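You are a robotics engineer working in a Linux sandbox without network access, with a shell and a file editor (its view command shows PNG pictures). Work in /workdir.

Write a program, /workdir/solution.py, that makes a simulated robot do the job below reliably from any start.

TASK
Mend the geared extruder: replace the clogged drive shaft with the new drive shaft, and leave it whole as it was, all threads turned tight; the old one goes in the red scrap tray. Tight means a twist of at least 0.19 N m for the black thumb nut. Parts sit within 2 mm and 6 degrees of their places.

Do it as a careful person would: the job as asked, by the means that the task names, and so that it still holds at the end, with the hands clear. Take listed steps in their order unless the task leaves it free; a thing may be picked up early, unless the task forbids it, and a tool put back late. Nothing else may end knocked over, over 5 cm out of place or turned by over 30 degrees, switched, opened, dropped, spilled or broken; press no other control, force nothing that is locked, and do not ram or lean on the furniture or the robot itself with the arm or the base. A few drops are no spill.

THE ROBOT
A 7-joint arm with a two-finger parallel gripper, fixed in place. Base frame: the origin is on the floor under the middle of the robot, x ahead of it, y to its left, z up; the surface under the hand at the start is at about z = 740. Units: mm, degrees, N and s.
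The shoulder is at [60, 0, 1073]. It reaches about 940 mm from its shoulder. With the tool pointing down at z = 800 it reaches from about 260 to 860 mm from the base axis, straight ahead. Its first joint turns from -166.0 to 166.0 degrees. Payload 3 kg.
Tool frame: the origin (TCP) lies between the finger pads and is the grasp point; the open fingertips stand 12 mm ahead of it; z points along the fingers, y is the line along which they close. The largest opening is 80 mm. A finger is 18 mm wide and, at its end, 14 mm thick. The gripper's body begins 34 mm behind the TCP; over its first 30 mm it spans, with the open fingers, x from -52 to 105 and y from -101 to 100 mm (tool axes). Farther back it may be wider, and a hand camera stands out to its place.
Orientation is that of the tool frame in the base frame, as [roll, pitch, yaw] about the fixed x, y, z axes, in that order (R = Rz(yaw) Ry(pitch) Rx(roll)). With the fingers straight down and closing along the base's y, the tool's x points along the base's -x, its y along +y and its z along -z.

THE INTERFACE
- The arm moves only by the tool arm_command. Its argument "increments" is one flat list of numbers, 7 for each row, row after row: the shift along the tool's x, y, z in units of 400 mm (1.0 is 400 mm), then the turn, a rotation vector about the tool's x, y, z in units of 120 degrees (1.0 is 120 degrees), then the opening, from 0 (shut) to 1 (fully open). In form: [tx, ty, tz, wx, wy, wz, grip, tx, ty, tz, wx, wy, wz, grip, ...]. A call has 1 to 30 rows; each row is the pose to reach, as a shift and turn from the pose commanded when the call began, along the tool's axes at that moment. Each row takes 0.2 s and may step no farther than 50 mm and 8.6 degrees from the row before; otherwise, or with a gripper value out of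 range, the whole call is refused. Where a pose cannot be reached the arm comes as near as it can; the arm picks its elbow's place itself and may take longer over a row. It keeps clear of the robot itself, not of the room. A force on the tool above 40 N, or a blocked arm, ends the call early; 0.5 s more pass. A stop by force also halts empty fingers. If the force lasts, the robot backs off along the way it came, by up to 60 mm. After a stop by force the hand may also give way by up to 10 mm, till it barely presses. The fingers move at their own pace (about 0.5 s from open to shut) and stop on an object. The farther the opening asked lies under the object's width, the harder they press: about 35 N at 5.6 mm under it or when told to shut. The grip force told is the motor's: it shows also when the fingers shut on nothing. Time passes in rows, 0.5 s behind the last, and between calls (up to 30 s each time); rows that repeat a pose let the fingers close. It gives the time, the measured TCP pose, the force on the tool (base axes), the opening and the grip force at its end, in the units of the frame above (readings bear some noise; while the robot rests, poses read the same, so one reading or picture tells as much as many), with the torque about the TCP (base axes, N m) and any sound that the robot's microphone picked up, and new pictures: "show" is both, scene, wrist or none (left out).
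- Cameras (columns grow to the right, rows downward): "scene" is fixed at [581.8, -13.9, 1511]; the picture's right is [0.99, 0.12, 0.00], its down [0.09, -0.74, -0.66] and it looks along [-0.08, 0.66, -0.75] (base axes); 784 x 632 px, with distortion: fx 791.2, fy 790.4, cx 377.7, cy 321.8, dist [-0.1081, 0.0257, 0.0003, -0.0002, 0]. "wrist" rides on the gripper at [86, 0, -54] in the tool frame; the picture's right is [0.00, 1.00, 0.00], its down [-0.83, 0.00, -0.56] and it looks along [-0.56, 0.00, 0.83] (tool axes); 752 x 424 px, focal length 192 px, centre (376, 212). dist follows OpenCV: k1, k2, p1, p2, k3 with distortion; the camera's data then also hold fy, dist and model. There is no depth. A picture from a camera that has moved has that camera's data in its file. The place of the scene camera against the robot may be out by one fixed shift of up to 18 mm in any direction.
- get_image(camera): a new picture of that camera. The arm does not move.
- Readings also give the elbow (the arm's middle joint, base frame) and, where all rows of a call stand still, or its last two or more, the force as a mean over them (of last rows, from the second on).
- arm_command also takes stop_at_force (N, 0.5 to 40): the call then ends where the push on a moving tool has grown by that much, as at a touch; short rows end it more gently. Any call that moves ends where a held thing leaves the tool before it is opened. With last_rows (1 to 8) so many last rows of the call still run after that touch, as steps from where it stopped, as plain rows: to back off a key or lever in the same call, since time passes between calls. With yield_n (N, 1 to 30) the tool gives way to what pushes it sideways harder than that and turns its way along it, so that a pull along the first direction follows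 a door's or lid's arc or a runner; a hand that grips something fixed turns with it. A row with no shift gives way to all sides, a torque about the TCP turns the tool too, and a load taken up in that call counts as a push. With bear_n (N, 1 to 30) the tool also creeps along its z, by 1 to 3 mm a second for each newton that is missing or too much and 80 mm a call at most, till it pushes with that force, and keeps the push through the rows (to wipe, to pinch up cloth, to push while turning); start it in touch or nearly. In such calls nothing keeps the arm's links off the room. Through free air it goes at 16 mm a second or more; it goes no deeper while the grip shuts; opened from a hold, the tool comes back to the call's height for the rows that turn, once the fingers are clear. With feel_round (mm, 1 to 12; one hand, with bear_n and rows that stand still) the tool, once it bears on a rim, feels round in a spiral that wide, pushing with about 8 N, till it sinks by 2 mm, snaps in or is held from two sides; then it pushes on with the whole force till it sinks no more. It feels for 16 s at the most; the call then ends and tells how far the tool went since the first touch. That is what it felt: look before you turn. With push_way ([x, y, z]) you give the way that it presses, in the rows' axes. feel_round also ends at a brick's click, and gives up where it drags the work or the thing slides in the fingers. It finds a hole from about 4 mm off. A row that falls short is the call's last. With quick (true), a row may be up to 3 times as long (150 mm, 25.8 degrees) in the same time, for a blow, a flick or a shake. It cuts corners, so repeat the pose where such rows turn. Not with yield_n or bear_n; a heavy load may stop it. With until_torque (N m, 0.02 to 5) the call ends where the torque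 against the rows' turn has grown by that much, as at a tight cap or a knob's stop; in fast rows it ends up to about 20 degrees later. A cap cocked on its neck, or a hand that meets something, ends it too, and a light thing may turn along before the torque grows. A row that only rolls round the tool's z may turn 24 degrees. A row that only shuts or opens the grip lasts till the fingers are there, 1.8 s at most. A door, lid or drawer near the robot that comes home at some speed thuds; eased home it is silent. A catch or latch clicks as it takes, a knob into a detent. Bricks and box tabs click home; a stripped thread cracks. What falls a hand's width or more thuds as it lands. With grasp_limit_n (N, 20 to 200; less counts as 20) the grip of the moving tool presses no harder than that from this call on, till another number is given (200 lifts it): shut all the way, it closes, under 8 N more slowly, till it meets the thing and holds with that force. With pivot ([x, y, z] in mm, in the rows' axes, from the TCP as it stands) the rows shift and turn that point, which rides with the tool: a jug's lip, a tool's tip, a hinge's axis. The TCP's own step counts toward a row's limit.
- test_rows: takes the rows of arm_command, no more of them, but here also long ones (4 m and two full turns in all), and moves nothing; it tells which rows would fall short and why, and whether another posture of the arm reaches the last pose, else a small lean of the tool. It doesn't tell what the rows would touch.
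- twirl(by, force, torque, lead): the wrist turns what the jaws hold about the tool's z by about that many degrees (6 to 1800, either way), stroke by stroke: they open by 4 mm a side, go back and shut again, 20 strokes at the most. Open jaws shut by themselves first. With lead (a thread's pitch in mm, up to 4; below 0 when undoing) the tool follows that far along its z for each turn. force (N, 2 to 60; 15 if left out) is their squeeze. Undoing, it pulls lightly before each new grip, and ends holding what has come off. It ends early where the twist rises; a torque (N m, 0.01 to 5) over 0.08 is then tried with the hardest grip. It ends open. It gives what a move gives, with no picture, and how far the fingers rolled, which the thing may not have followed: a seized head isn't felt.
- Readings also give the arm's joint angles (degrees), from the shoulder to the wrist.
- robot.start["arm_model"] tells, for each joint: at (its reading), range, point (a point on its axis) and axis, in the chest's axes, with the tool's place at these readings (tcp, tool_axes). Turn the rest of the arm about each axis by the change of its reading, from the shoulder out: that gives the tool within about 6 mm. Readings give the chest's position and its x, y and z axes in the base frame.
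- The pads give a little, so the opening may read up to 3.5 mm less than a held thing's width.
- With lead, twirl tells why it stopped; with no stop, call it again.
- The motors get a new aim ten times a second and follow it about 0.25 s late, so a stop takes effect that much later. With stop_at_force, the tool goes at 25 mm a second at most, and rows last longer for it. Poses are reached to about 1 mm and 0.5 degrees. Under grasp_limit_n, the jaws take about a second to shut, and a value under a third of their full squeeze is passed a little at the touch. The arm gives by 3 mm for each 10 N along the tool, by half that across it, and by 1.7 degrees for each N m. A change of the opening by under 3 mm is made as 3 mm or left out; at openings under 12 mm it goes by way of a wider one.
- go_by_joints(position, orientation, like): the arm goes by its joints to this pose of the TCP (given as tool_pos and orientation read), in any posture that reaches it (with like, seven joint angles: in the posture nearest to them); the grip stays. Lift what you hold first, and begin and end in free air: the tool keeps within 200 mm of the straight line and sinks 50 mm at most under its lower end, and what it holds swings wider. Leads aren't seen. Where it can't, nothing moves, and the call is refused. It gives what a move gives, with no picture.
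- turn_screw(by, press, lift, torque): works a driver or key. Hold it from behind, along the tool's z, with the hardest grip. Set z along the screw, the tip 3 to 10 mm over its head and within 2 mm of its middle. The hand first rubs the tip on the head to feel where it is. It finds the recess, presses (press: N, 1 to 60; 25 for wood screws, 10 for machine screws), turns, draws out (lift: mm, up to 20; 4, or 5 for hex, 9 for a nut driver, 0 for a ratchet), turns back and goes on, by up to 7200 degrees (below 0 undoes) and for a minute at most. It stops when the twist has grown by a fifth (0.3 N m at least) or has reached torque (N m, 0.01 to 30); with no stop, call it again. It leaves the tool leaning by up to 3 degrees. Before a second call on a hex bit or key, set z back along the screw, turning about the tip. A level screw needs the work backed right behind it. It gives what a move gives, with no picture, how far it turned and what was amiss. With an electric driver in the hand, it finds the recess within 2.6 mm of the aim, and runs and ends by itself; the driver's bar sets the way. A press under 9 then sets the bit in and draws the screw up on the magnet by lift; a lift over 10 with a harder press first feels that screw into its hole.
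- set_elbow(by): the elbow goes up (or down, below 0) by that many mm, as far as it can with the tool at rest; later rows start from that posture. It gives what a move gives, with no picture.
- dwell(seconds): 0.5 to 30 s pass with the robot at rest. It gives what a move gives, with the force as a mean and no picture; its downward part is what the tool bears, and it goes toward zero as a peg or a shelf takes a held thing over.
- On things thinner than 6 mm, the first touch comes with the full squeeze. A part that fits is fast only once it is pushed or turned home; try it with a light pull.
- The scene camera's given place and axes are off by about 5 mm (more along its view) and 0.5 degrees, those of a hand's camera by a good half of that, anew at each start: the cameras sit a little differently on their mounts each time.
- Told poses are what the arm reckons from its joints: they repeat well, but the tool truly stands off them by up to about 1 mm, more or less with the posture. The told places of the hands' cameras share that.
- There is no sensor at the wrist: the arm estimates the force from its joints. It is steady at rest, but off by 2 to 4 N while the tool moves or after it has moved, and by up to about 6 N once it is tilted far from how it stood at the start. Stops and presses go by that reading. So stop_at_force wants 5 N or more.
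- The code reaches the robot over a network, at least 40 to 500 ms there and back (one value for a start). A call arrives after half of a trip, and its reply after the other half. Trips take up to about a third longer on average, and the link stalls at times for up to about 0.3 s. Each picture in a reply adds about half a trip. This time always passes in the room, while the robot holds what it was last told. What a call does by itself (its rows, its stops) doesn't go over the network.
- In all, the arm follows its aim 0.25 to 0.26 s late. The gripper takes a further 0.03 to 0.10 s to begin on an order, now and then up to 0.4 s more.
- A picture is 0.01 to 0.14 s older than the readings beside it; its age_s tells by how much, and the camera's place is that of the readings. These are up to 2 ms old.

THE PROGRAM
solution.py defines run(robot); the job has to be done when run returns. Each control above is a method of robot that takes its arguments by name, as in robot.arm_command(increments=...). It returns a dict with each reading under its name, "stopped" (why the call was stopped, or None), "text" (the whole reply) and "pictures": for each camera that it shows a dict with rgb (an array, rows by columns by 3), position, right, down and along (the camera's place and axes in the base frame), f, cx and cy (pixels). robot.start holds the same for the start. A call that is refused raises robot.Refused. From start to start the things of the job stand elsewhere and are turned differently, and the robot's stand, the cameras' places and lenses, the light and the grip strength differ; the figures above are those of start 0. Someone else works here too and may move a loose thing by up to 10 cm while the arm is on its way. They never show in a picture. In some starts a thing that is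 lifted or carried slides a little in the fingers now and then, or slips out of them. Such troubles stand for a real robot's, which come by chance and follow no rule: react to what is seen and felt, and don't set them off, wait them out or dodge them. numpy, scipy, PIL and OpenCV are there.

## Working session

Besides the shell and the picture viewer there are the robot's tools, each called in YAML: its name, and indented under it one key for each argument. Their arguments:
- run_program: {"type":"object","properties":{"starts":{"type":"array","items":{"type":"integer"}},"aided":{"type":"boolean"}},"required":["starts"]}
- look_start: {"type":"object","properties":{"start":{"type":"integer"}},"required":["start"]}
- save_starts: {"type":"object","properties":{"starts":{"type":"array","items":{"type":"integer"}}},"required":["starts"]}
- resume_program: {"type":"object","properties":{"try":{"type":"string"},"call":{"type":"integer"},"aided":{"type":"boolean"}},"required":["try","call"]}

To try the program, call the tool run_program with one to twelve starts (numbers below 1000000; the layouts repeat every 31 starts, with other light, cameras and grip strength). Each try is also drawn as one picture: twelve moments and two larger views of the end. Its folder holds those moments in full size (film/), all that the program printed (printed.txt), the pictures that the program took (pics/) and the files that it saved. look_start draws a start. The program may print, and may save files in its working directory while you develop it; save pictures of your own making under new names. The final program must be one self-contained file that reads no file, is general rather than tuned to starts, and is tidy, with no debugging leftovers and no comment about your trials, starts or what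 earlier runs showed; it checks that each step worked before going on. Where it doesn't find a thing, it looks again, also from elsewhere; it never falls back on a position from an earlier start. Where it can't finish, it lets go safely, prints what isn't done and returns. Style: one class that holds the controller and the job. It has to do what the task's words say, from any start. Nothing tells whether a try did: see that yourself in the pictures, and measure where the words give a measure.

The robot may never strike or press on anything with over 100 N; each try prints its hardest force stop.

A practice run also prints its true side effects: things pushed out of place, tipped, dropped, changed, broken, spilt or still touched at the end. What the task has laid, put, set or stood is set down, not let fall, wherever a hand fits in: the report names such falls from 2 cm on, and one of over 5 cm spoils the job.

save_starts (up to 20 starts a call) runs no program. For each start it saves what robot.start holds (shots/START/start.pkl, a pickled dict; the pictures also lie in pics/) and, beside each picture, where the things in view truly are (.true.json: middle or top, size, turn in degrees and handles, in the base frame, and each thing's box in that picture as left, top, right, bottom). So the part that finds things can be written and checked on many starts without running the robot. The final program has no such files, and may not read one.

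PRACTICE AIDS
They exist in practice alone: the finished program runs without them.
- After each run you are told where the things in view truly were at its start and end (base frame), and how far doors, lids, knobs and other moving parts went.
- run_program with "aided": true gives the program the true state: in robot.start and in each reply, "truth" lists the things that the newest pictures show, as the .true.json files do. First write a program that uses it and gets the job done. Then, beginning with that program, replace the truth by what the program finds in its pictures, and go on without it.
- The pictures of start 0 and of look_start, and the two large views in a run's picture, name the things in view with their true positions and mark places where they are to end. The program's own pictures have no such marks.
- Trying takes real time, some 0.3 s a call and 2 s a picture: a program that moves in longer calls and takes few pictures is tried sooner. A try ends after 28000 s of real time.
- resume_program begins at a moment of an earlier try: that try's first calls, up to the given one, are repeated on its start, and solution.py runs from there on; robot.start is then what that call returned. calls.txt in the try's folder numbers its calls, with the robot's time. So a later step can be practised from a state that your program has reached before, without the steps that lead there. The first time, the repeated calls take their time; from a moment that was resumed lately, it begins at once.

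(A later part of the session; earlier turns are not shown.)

View /tmp/m1.png

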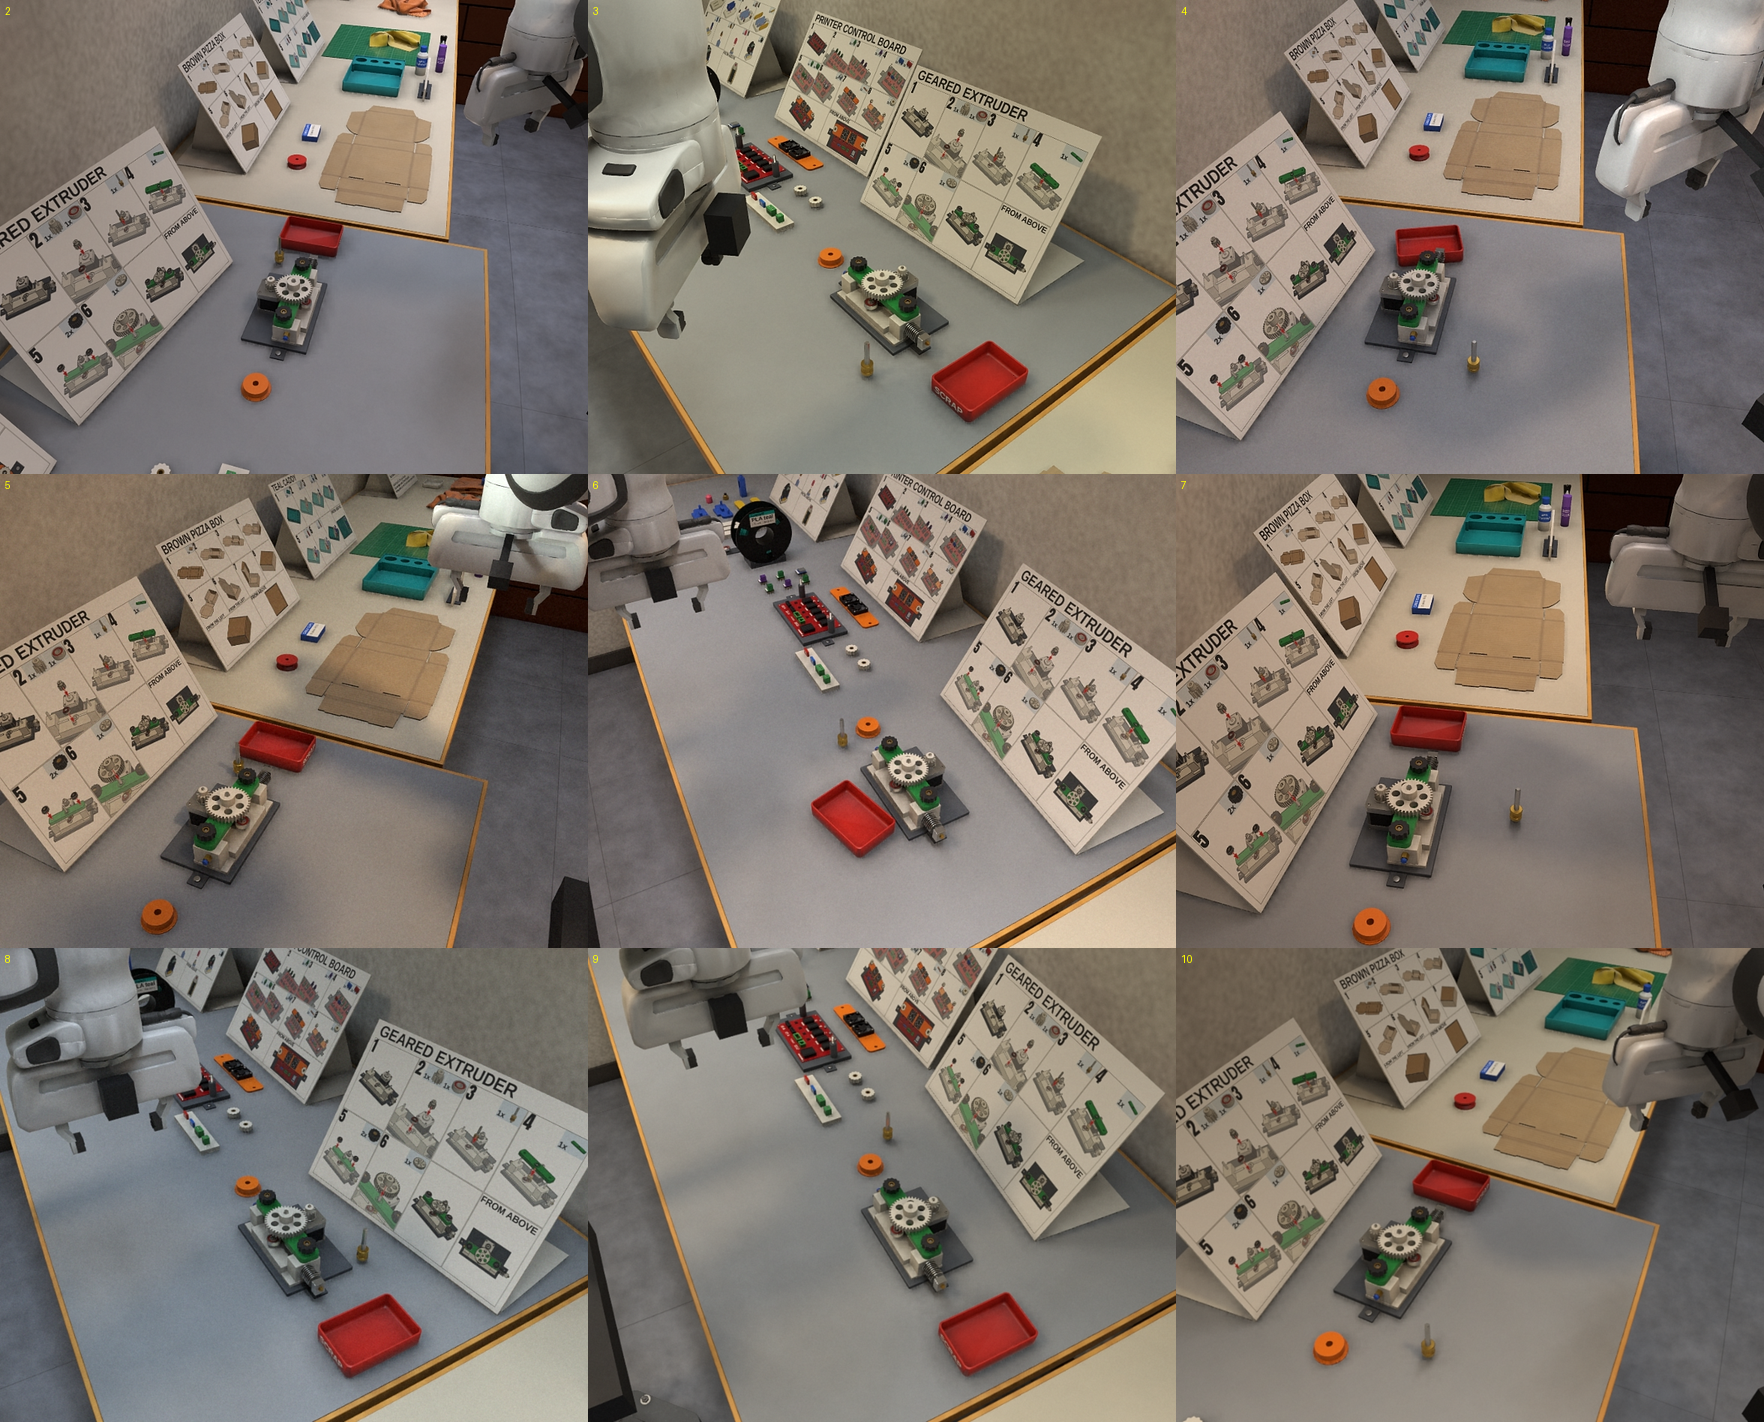

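View /tmp/m2.png

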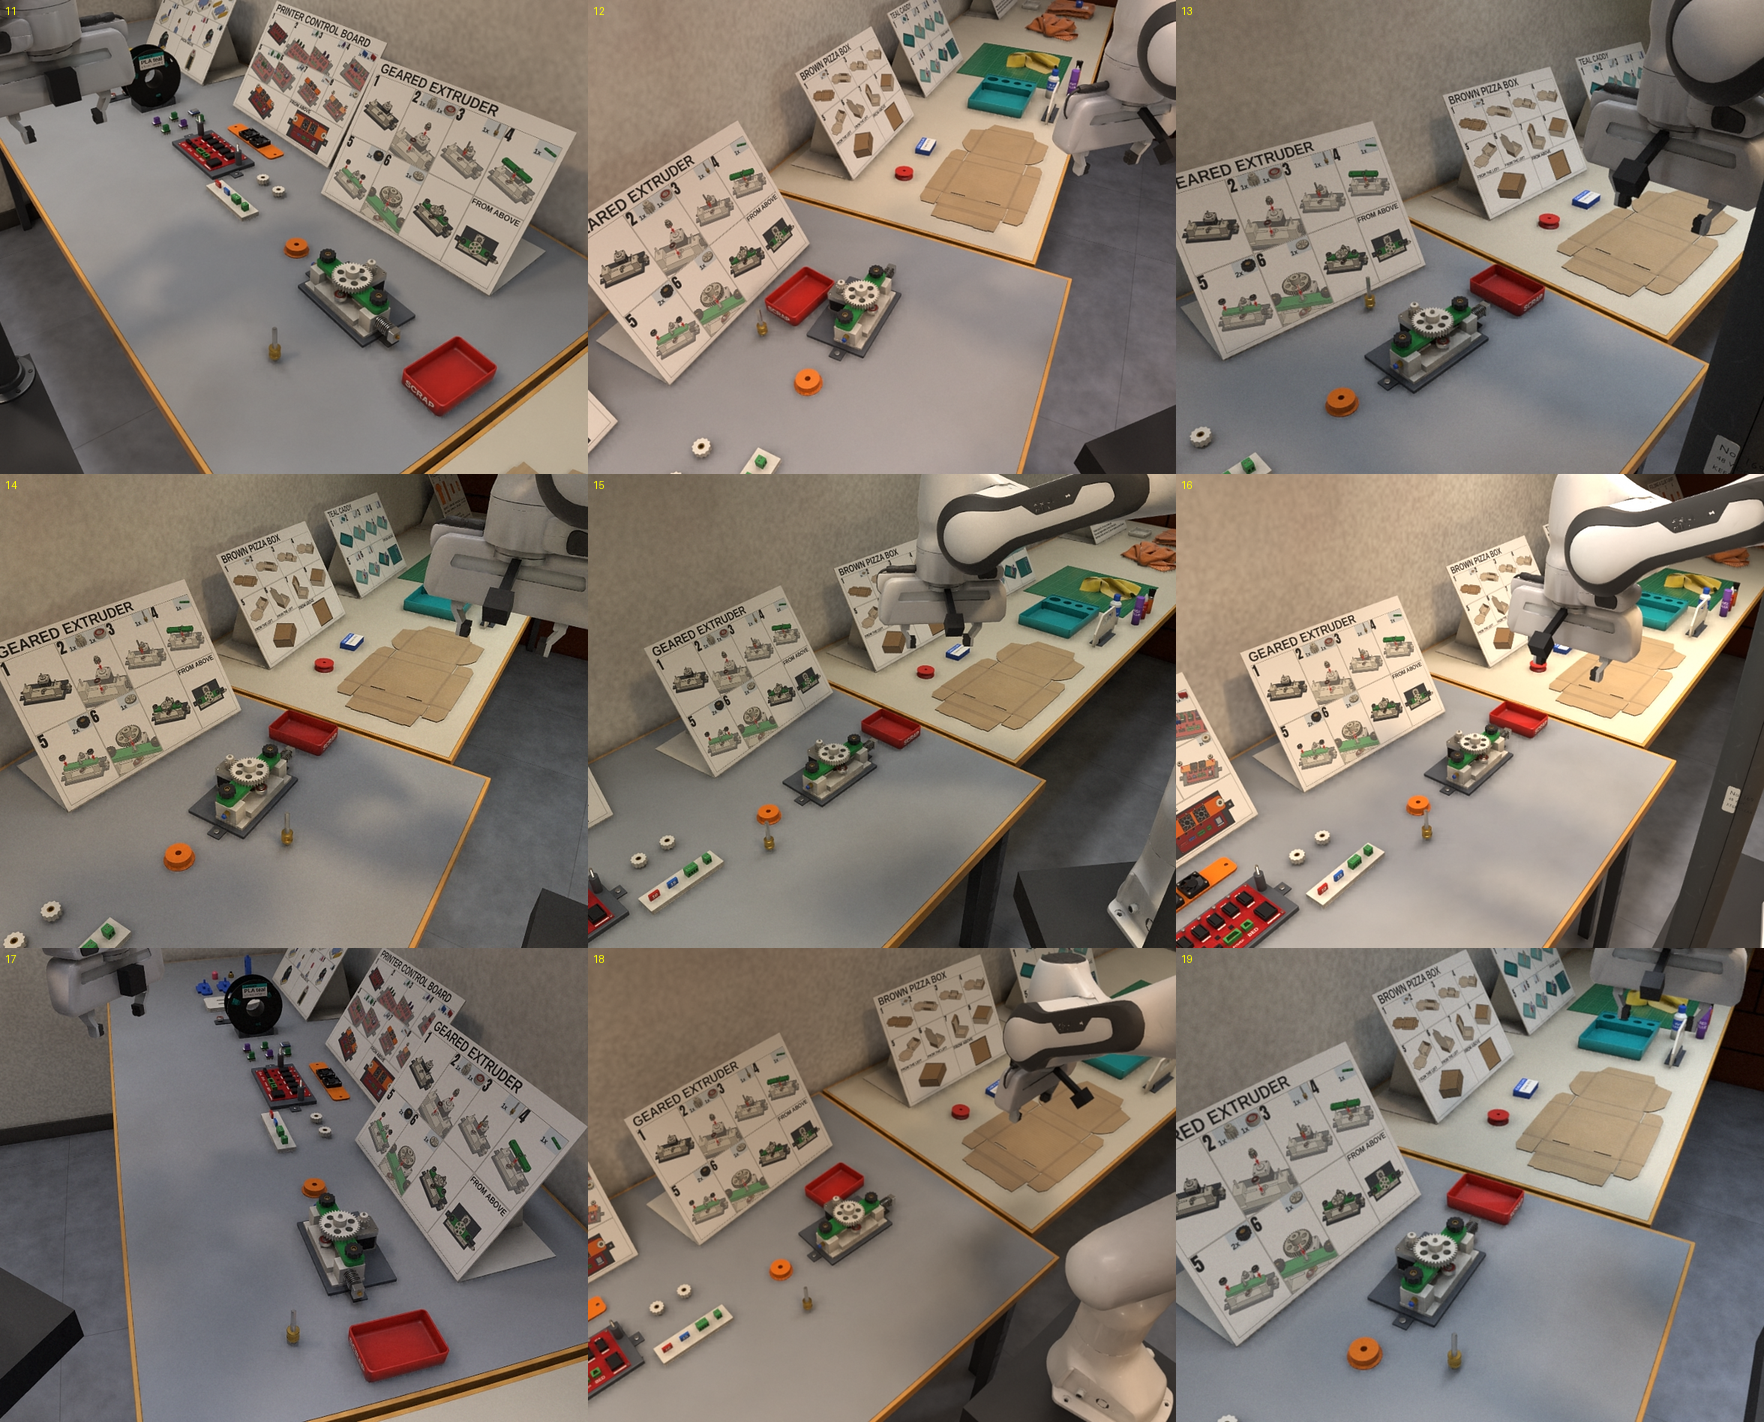

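View /tmp/m3.png

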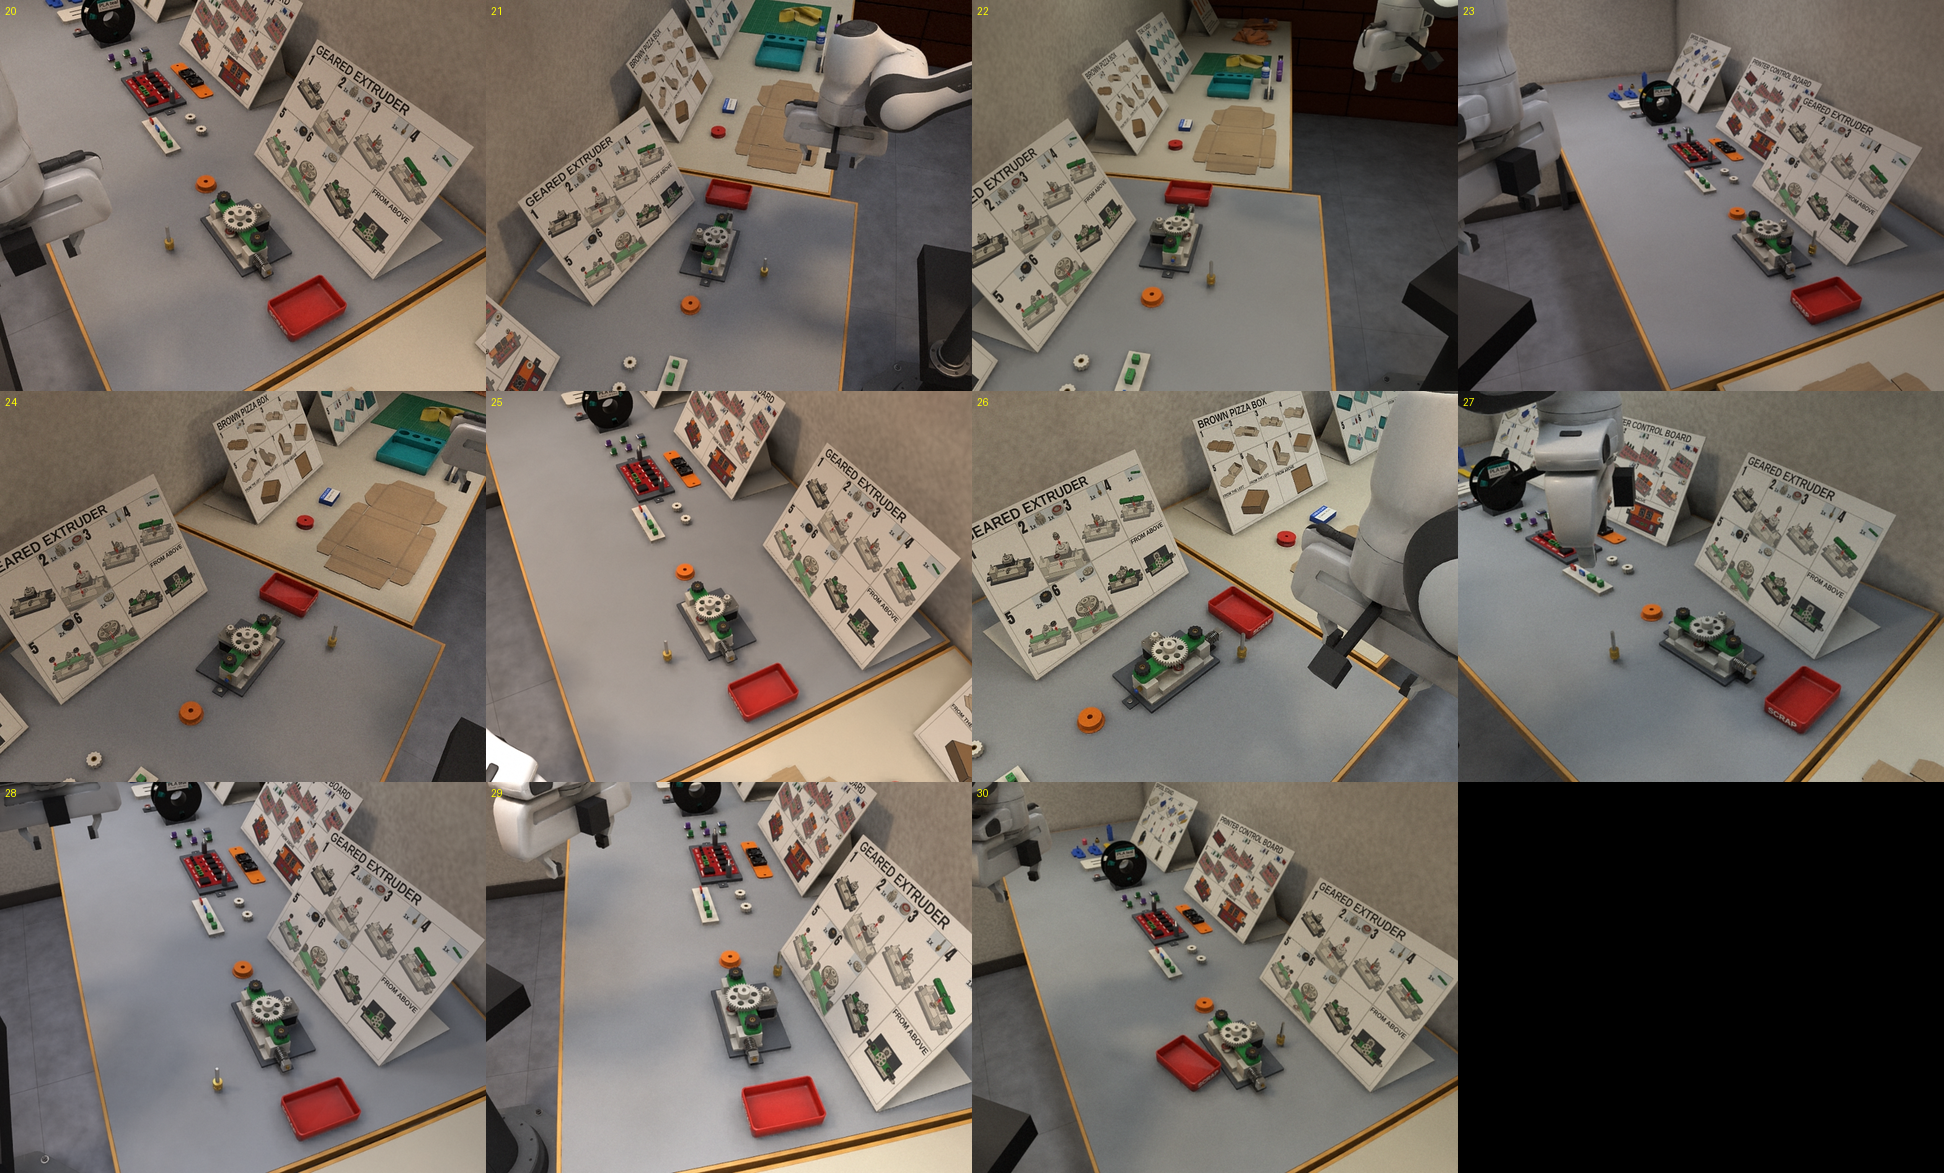

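```bash
cd /workdir; mkdir -p dev; cat > dev/base.py <<'E'
import numpy as np, pickle
from scipy.spatial.transform import Rotation as Rot
def rz(d): return Rot.from_euler('z',d,degrees=True).as_matrix()
DOWN=np.diag([-1.,1.,-1.])
class B:
    def __init__(s,robot):
        s.r=robot; s.last=robot.start; s.grip=robot.start['opening']/80; s.n=0; s.T={}
        s.upd(robot.start); s.sync()
    def upd(s,o):
        s.last=o
        s.p=np.array(o['tool_pos'],float); s.R=Rot.from_euler('xyz',o['orientation'],degrees=True).as_matrix()
        if o.get('truth'):
            tr=o['truth']; s.truth=tr
    def sync(s): s.cp=s.p.copy(); s.cR=s.R.copy()
    def log(s,tag,o):
        print(f"[{tag}] t={o['time_s']} p={o['tool_pos']} o={o['orientation']} F={o['contact_force']} T={o['wrist_torque']} open={o['opening']} gf={o['gripper_force']} q7={o['joint angles'][6]} stop={o['stopped']}")
        ex=[l for l in o['text'].split('\n') if l.split(':')[0] not in('time_s','tool_pos','orientation','contact_force','wrist_torque','opening','gripper_force','joint angles','elbow','chest position','chest axes','pictures','truth')]
        if ex: print('    ',' | '.join(ex)[:700])
    def go(s,p=None,R=None,grip=None,step=40,ang=8,hold=1,tag='go',**kw):
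        p=s.cp if p is None else np.array(p,float); R=s.cR if R is None else R
        if grip is not None: s.grip=grip/80
        while True:
            d=s.cR.T@(p-s.cp); w=Rot.from_matrix(s.cR.T@R).as_rotvec(degrees=True)
            n=max(1,int(np.ceil(max(np.linalg.norm(d)/step,np.linalg.norm(w)/ang))))
            m=min(n,30-hold)
            rows=[[*(d*i/n/400),*(w*i/n/120),s.grip] for i in range(1,m+1)]
            if m==n: rows+=[rows[-1]]*hold
            o=s.r.arm_command(increments=[float(x) for r in rows for x in r],**kw)
            s.upd(o); s.log(tag,o)
            if o['stopped']: s.sync(); return o
            s.cp=s.cp+s.cR@(d*m/n); s.cR=s.cR@Rot.from_rotvec(w*m/n,degrees=True).as_matrix()
            if m==n: return o
    def call(s,name,**kw):
        o=getattr(s.r,name)(**kw); s.upd(o); s.log(name+str(kw),o); s.sync(); return o
    def pic(s,name,cam='wrist'):
        o=s.r.get_image(camera=cam); 
        p=o['pictures'][cam]
        pickle.dump(dict(pic=p,p=s.p,R=s.R,truth=o.get('truth'),opening=s.last['opening']),open(f'{name}.pkl','wb'))
        if o.get('truth'): s.truth=o['truth']
        return p
E
cat > solution.py <<'E'
import sys; sys.path.insert(0,'/workdir/dev')
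from base import *
def run(robot):
    b=B(robot)
    print(robot.start['truth'])
    C=np.array([558.6,558.6,0]); E=rz(-45)
    W=lambda x,y,z: C+E@np.array([x,y,z],float)
    R0=E@rz(90)@DOWN
    b.go(W(0,-60,1000),R0); b.pic('a0')
    b.go(W(0,0,900)); b.pic('a1')
    b.go(W(0,0,850)); b.pic('a2')
    b.go(W(0,50,860)); b.pic('a3')
    b.go(W(0,0,900))
    Rt=R0@Rot.from_euler('y',34,degrees=True).as_matrix()
    print(Rt)
    N=np.array([370,605,809.])
    b.go(N+[0,0,90],R0); b.pic('n0')
    b.go(N+[0,0,20],R0); b.pic('n1')
    b.go(N+E@[0,50,10],R0); b.pic('n2')
    b.go(N+E@[0,50,80],R0)
    b.go(N+[0,0,80],rz(60)@R0); b.go(N+[0,0,15]); b.pic('n3')
    b.go(N+[0,0,80]);
    b.go(N+[0,0,80],rz(-80)@R0); b.go(N+[0,0,15]); b.pic('n4')
    b.go(N+[0,0,120]);
    print(b.truth)
E
```

```text
(no output)
```

run_program:
  starts: [0]
  aided: true

```text
start 0: the program ran to its end; ended at 27 s after 24 calls; force stops 0; side effects: none; picture: runs/004_start0/film.png
truly, at the start (base frame, mm): idler bearing middle [543.0, 543.0, 775.0], turned -45.0 degrees; new drive shaft middle [370.0, 605.0, 775.0], turned -26.0 degrees; green bearing cover middle [559.0, 559.0, 791.0], turned -45.0 degrees; small white gear middle [587.0, 587.0, 807.0], turned 45.0 degrees; big white gear middle [559.0, 559.0, 808.0], turned -45.0 degrees; black thumb nut middle [515.0, 602.0, 803.0], turned -45.0 degrees; black thumb nut middle [602.0, 515.0, 803.0], turned -45.0 degrees; clogged drive shaft middle [559.0, 559.0, 790.0], turned -45.0 degrees; red scrap tray top [714.0, 424.0, 744.0], turned -45.0 degrees; orange shaft holder middle [449.0, 689.0, 747.0], turned -45.0 degrees
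truly, at the end (base frame, mm): idler bearing middle [543.0, 543.0, 775.0], turned -45.0 degrees; new drive shaft middle [370.0, 605.0, 775.0], turned -26.0 degrees; green bearing cover middle [559.0, 559.0, 791.0], turned -45.0 degrees; small white gear middle [587.0, 587.0, 807.0], turned 45.0 degrees; big white gear middle [559.0, 559.0, 808.0], turned -45.0 degrees; black thumb nut middle [515.0, 602.0, 803.0], turned -45.0 degrees; black thumb nut middle [602.0, 515.0, 803.0], turned -45.0 degrees; clogged drive shaft middle [559.0, 559.0, 790.0], turned -45.0 degrees; red scrap tray top [714.0, 424.0, 744.0], turned -45.0 degrees; orange shaft holder middle [449.0, 689.0, 747.0], turned -45.0 degrees; narrow terminal block middle [328.0, 789.0, 754.0], turned -45.0 degrees; wide terminal block middle [304.0, 813.0, 754.0], turned -45.0 degrees; white plug holder middle [290.0, 827.0, 745.0], turned -45.0 degrees; white thumb nut middle [382.0, 870.0, 747.0], turned -45.0 degrees; leaflet middle [716.0, 787.0, 873.0], turned -45.0 degrees; red scrap tray middle [714.0, 424.0, 754.0], turned -45.0 degrees
z of: [50.0, -340.0]
[go] t=27.1 p=[369.4, 605.2, 929.8] o=[-179.9, -0.2, 145.3] F=[-0.1, 0.4, 0.9] T=[-0.06, -0.12, -0.12] open=80.0 gf=0.0 q7=92.5 stop=None
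     joints allow a turn about the tool's z of: [50.0, -330.0]
[{'name': 'idler bearing', 'centre': [543.0, 543.0, 775.0], 'size': [22.0, 22.0, 7.0], 'yaw': -45.0, 'tilt': 0, 'foot_top_z': [771.0, 778.0]}, {'name': 'new drive shaft', 'centre': [370.0, 605.0, 775.0], 'size': [18.0, 18.0, 69.0], 'yaw': -26.0, 'tilt': 0, 'foot_top_z': [740.0, 809.0]}, {'name': 'green bearing cover', 'centre': [559.0, 559.0, 791.0], 'size': [152.0, 32.0, 10.0], 'yaw': -45.0, 'tilt': 0, 'foot_top_z': [786.0, 796.0]}, {'name': 'small white gear', 'centre': [587.0, 587.0, 807.0], 'size': [20.0, 20.0, 19.0], 'yaw': 45.0, 'tilt': 0, 'foot_top_z': [797.0, 816.0]}, {'name': 'big white gear', 'centre': [559.0, 559.0, 808.0], 'size': [65.0, 65.0, 25.0], 'yaw': -45.0, 'tilt': 0, 'foot_top_z': [796.0, 821.0]}, {'name': 'black thumb nut', 'centre': [515.0, 602.0, 803.0], 'size': [27.0, 27.0, 15.0], 'yaw': -45.0, 'tilt': 0, 'foot_top_z': [796.0, 811.0]}, {'name': 'black thumb nut', 'centre': [602.0, 515.0, 803.0], 'size': [27.0, 27.0, 15.0], 'yaw': -45.0, 'tilt': 0, 'foot_top_z': [796.0, 811.0]}, {'name': 'clogged drive shaft', 'centre': [559.0, 559.0, 790.0], 'size': [18.0, 18.0, 69.0], 'yaw': -45.0, 'tilt': 0, 'foot_top_z': [756.0, 825.0]}, {'name': 'red scrap tray', 'top': [714.0, 424.0, 744.0], 'size': [72.0, 112.0], 'yaw': -45.0}, {'name': 'orange shaft holder', 'centre': [449.0, 689.0, 747.0], 'size': [48.0, 48.0, 15.0], 'yaw': -45.0, 'tilt': 0, 'foot_top_z': [740.0, 755.0]}, {'name': 'narrow terminal block', 'centre': [328.0, 789.0, 754.0], 'size': [12.0, 12.0, 23.0], 'yaw': -45.0, 'tilt': 0, 'foot_top_z': [742.0, 765.0]}, {'name': 'wide terminal block', 'centre': [304.0, 813.0, 754.0], 'size': [22.0, 12.0, 23.0], 'yaw': -45.0, 'tilt': 0, 'foot_top_z': [742.0, 765.0]}, {'name': 'white plug holder',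 'centre': [290.0, 827.0, 745.0], 'size': [148.0, 40.0, 10.0], 'yaw': -45.0, 'tilt': 0, 'foot_top_z': [740.0, 750.0]}, {'name': 'blue fuse', 'centre': [277.0, 840.0, 753.0], 'size': [19.0, 5.0, 19.0], 'yaw': -45.0, 'tilt': 0, 'foot_top_z': [744.0, 763.0]}, {'name': 'white thumb nut', 'centre': [382.0, 870.0, 747.0], 'size': [27.0, 27.0, 15.0], 'yaw': -45.0, 'tilt': 0, 'foot_top_z': [740.0, 755.0]}, {'name': 'red fuse', 'centre': [252.0, 865.0, 753.0], 'size': [19.0, 5.0, 19.0], 'yaw': -45.0, 'tilt': 0, 'foot_top_z': [744.0, 763.0]}]
```

```bash
cd /workdir; ls runs/004_start0 runs/004_start0/pics | head -60; cut -c1-220 runs/004_start0/printed.txt | head -50; cat > dev/show.py <<'E'
import pickle,sys,numpy as np
from PIL import Image, ImageDraw
# usage: show.py out scale cols x0 y0 x1 y1 files...
out=sys.argv[1]; sc=float(sys.argv[2]); cols=int(sys.argv[3]); box=tuple(map(int,sys.argv[4:8])); ims=[]
for f in sys.argv[8:]:
    if f.endswith('.pkl'): im=Image.fromarray(pickle.load(open(f,'rb'))['pic']['rgb'])
    else: im=Image.open(f).convert('RGB')
    im=im.crop(box); im=im.resize((int(im.width*sc),int(im.height*sc)),Image.BICUBIC)
    ImageDraw.Draw(im).text((5,5),f.split('/',1)[-1],fill=(255,255,0)); ims.append(im)
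w,h=ims[0].size
M=Image.new('RGB',(w*cols,h*((len(ims)+cols-1)//cols)))
for i,im in enumerate(ims): M.paste(im,((i%cols)*w,(i//cols)*h))
M.save(out)
E
python3 dev/show.py /tmp/a.png 1.2 2 0 0 752 424 runs/004_start0/{a0,a1,a2,a3,n0,n1}.pkl
```

```text
runs/004_start0:
a0.pkl
a1.pkl
a2.pkl
a3.pkl
calls.txt
film
film.png
n0.pkl
n1.pkl
n2.pkl
n3.pkl
n4.pkl
pics
printed.txt
solution.py

runs/004_start0/pics:
000_scene.json
000_scene.png
000_wrist.json
000_wrist.png
002_wrist.json
002_wrist.png
004_wrist.json
004_wrist.png
007_wrist.json
007_wrist.png
009_wrist.json
009_wrist.png
012_wrist.json
012_wrist.png
015_wrist.json
015_wrist.png
017_wrist.json
017_wrist.png
022_wrist.json
022_wrist.png
027_wrist.json
027_wrist.png
[{'name': 'idler bearing', 'centre': [543.0, 543.0, 775.0], 'size': [22.0, 22.0, 7.0], 'yaw': -45.0, 'tilt': 0, 'foot_top_z': [771.0, 778.0]}, {'name': 'new drive shaft', 'centre': [370.0, 605.0, 775.0], 'size': [18.0, 1
[go] t=2.2 p=[515.7, 516.2, 1000.0] o=[-179.8, 0.0, -135.0] F=[0.7, 0.6, 0.6] T=[0.0, 0.0, -0.08] open=80.0 gf=0.0 q7=3.6 stop=None
     joints allow a turn about the tool's z of: [120.0, -230.0]
[go] t=3.8 p=[558.1, 558.2, 899.0] o=[-179.8, -0.1, -135.0] F=[0.3, -0.2, 0.9] T=[-0.01, -0.22, -0.02] open=80.0 gf=0.1 q7=3.5 stop=None
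     joints allow a turn about the tool's z of: [130.0, -230.0]
[go] t=5.3 p=[558.4, 558.8, 849.9] o=[-179.8, 0.0, -135.0] F=[1.6, 0.2, 0.1] T=[-0.09, 0.05, 0.14] open=80.0 gf=0.0 q7=3.6 stop=None
     joints allow a turn about the tool's z of: [130.0, -230.0]
[go] t=6.8 p=[593.6, 593.9, 859.4] o=[-179.8, -0.1, -135.0] F=[0.2, 0.3, 0.5] T=[0.02, -0.12, 0.12] open=80.0 gf=0.1 q7=3.3 stop=None
     joints allow a turn about the tool's z of: [120.0, -220.0]
[go] t=8.3 p=[557.6, 557.7, 900.0] o=[-179.9, 0.0, -135.0] F=[-0.1, 0.9, 0.8] T=[-0.05, -0.29, -0.04] open=80.0 gf=0.1 q7=3.0 stop=None
     joints allow a turn about the tool's z of: [130.0, -230.0]
[[-0.58621809 -0.70710678 -0.39540909]
 [-0.58621809  0.70710678 -0.39540909]
 [ 0.5591929   0.         -0.82903757]]
[go] t=10.3 p=[369.7, 604.7, 898.7] o=[-179.8, 0.0, -135.0] F=[0.9, -0.4, 0.7] T=[0.08, -0.13, 0.17] open=80.0 gf=0.0 q7=19.0 stop=None
     joints allow a turn about the tool's z of: [130.0, -250.0]
[go] t=11.7 p=[369.9, 604.7, 828.7] o=[-179.8, 0.0, -135.0] F=[-0.1, 0.0, 0.8] T=[0.03, -0.19, -0.06] open=80.0 gf=0.0 q7=19.3 stop=None
     joints allow a turn about the tool's z of: [130.0, -250.0]
[go] t=13.2 p=[405.3, 640.6, 819.0] o=[-179.8, -0.1, -135.0] F=[0.9, 0.4, 1.0] T=[0.09, -0.09, -0.05] open=80.0 gf=0.0 q7=17.9 stop=None
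     joints allow a turn about the tool's z of: [120.0, -250.0]
[go] t=14.6 p=[405.4, 640.6, 888.9] o=[-179.8, 0.0, -135.0] F=[0.4, 0.5, 1.0] T=[0.05, -0.13, -0.03] open=80.0 gf=0.1 q7=18.0 stop=None
     joints allow a turn about the tool's z of: [110.0, -250.0]
[go] t=17.1 p=[370.2, 604.9, 888.7] o=[-179.9, -0.1, -75.0] F=[0.3, 0.3, 1.1] T=[0.21, -0.1, -0.01] open=80.0 gf=0.0 q7=-36.2 stop=None
     joints allow a turn about the tool's z of: [190.0, -190.0]
[go] t=18.3 p=[369.9, 604.6, 824.4] o=[-179.9, -0.1, -75.0] F=[-0.3, -0.2, 1.1] T=[0.11, -0.22, 0.08] open=80.0 gf=0.1 q7=-35.1 stop=None
     joints allow a turn about the tool's z of: [190.0, -190.0]
[go] t=19.8 p=[370.0, 604.4, 889.6] o=[-179.9, 0.0, -75.1] F=[-0.1, 0.0, 0.3] T=[0.07, -0.27, -0.07] open=80.0 gf=0.1 q7=-35.9 stop=None
     joints allow a turn about the tool's z of: [190.0, -190.0]
[go] t=24.2 p=[370.0, 605.1, 889.7] o=[-179.9, -0.2, 145.2] F=[-0.4, -0.3, 0.5] T=[0.08, -0.25, -0.06] open=80.0 gf=0.1 q7=92.6 stop=None
     joints allow a turn about the tool's z of: [50.0, -330.0]
[go] t=25.5 p=[369.9, 604.9, 823.9] o=[-179.9, -0.2, 145.2] F=[1.0, 0.3, 0.3] T=[0.1, -0.1, 0.11] open=80.0 gf=0.0 q7=90.8 stop=None
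     joints allow a turn about the tool's z of: [50.0, -340.0]
[go] t=27.1 p=[369.4, 605.2, 929.8] o=[-179.9, -0.2, 145.3] F=[-0.1, 0.4, 0.9] T=[-0.06, -0.12, -0.12] open=80.0 gf=0.0 q7=92.5 stop=None
     joints allow a turn about the tool's z of: [50.0, -330.0]
[{'name': 'idler bearing', 'centre': [543.0, 543.0, 775.0], 'size': [22.0, 22.0, 7.0], 'yaw': -45.0, 'tilt': 0, 'foot_top_z': [771.0, 778.0]}, {'name': 'new drive shaft', 'centre': [370.0, 605.0, 775.0], 'size': [18.0, 1
```

View /tmp/a.png

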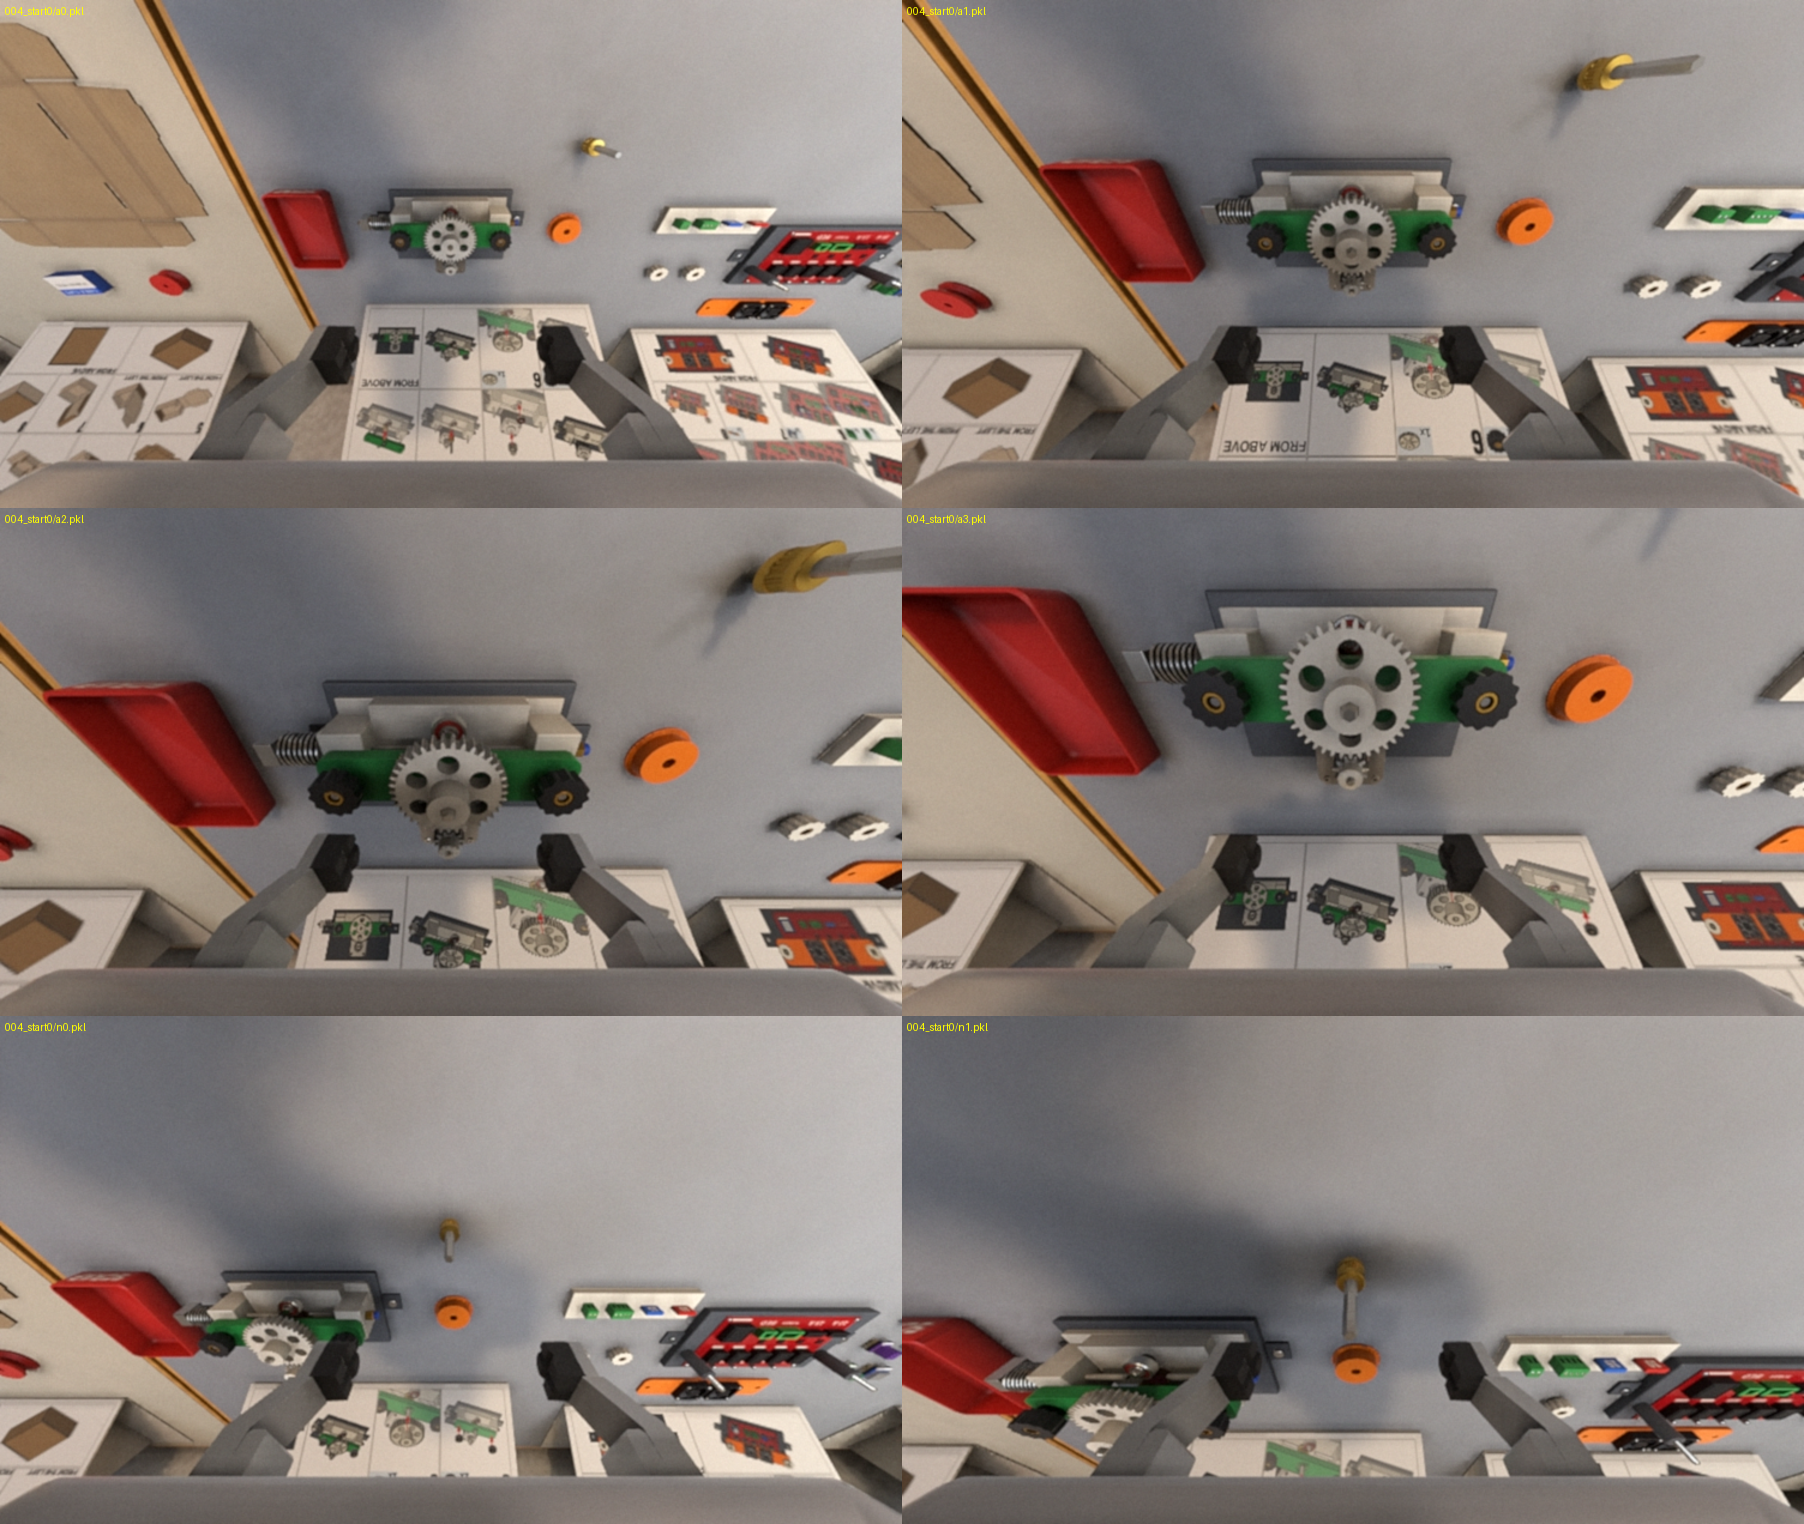

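```bash
cd /workdir; python3 dev/show.py /tmp/a.png 5 1 220 60 540 250 runs/004_start0/a3.pkl; python3 dev/show.py /tmp/b.png 4.5 4 336 60 416 300 runs/004_start0/{n1,n2,n3,n4}.pkl
```

```text
(no output)
```

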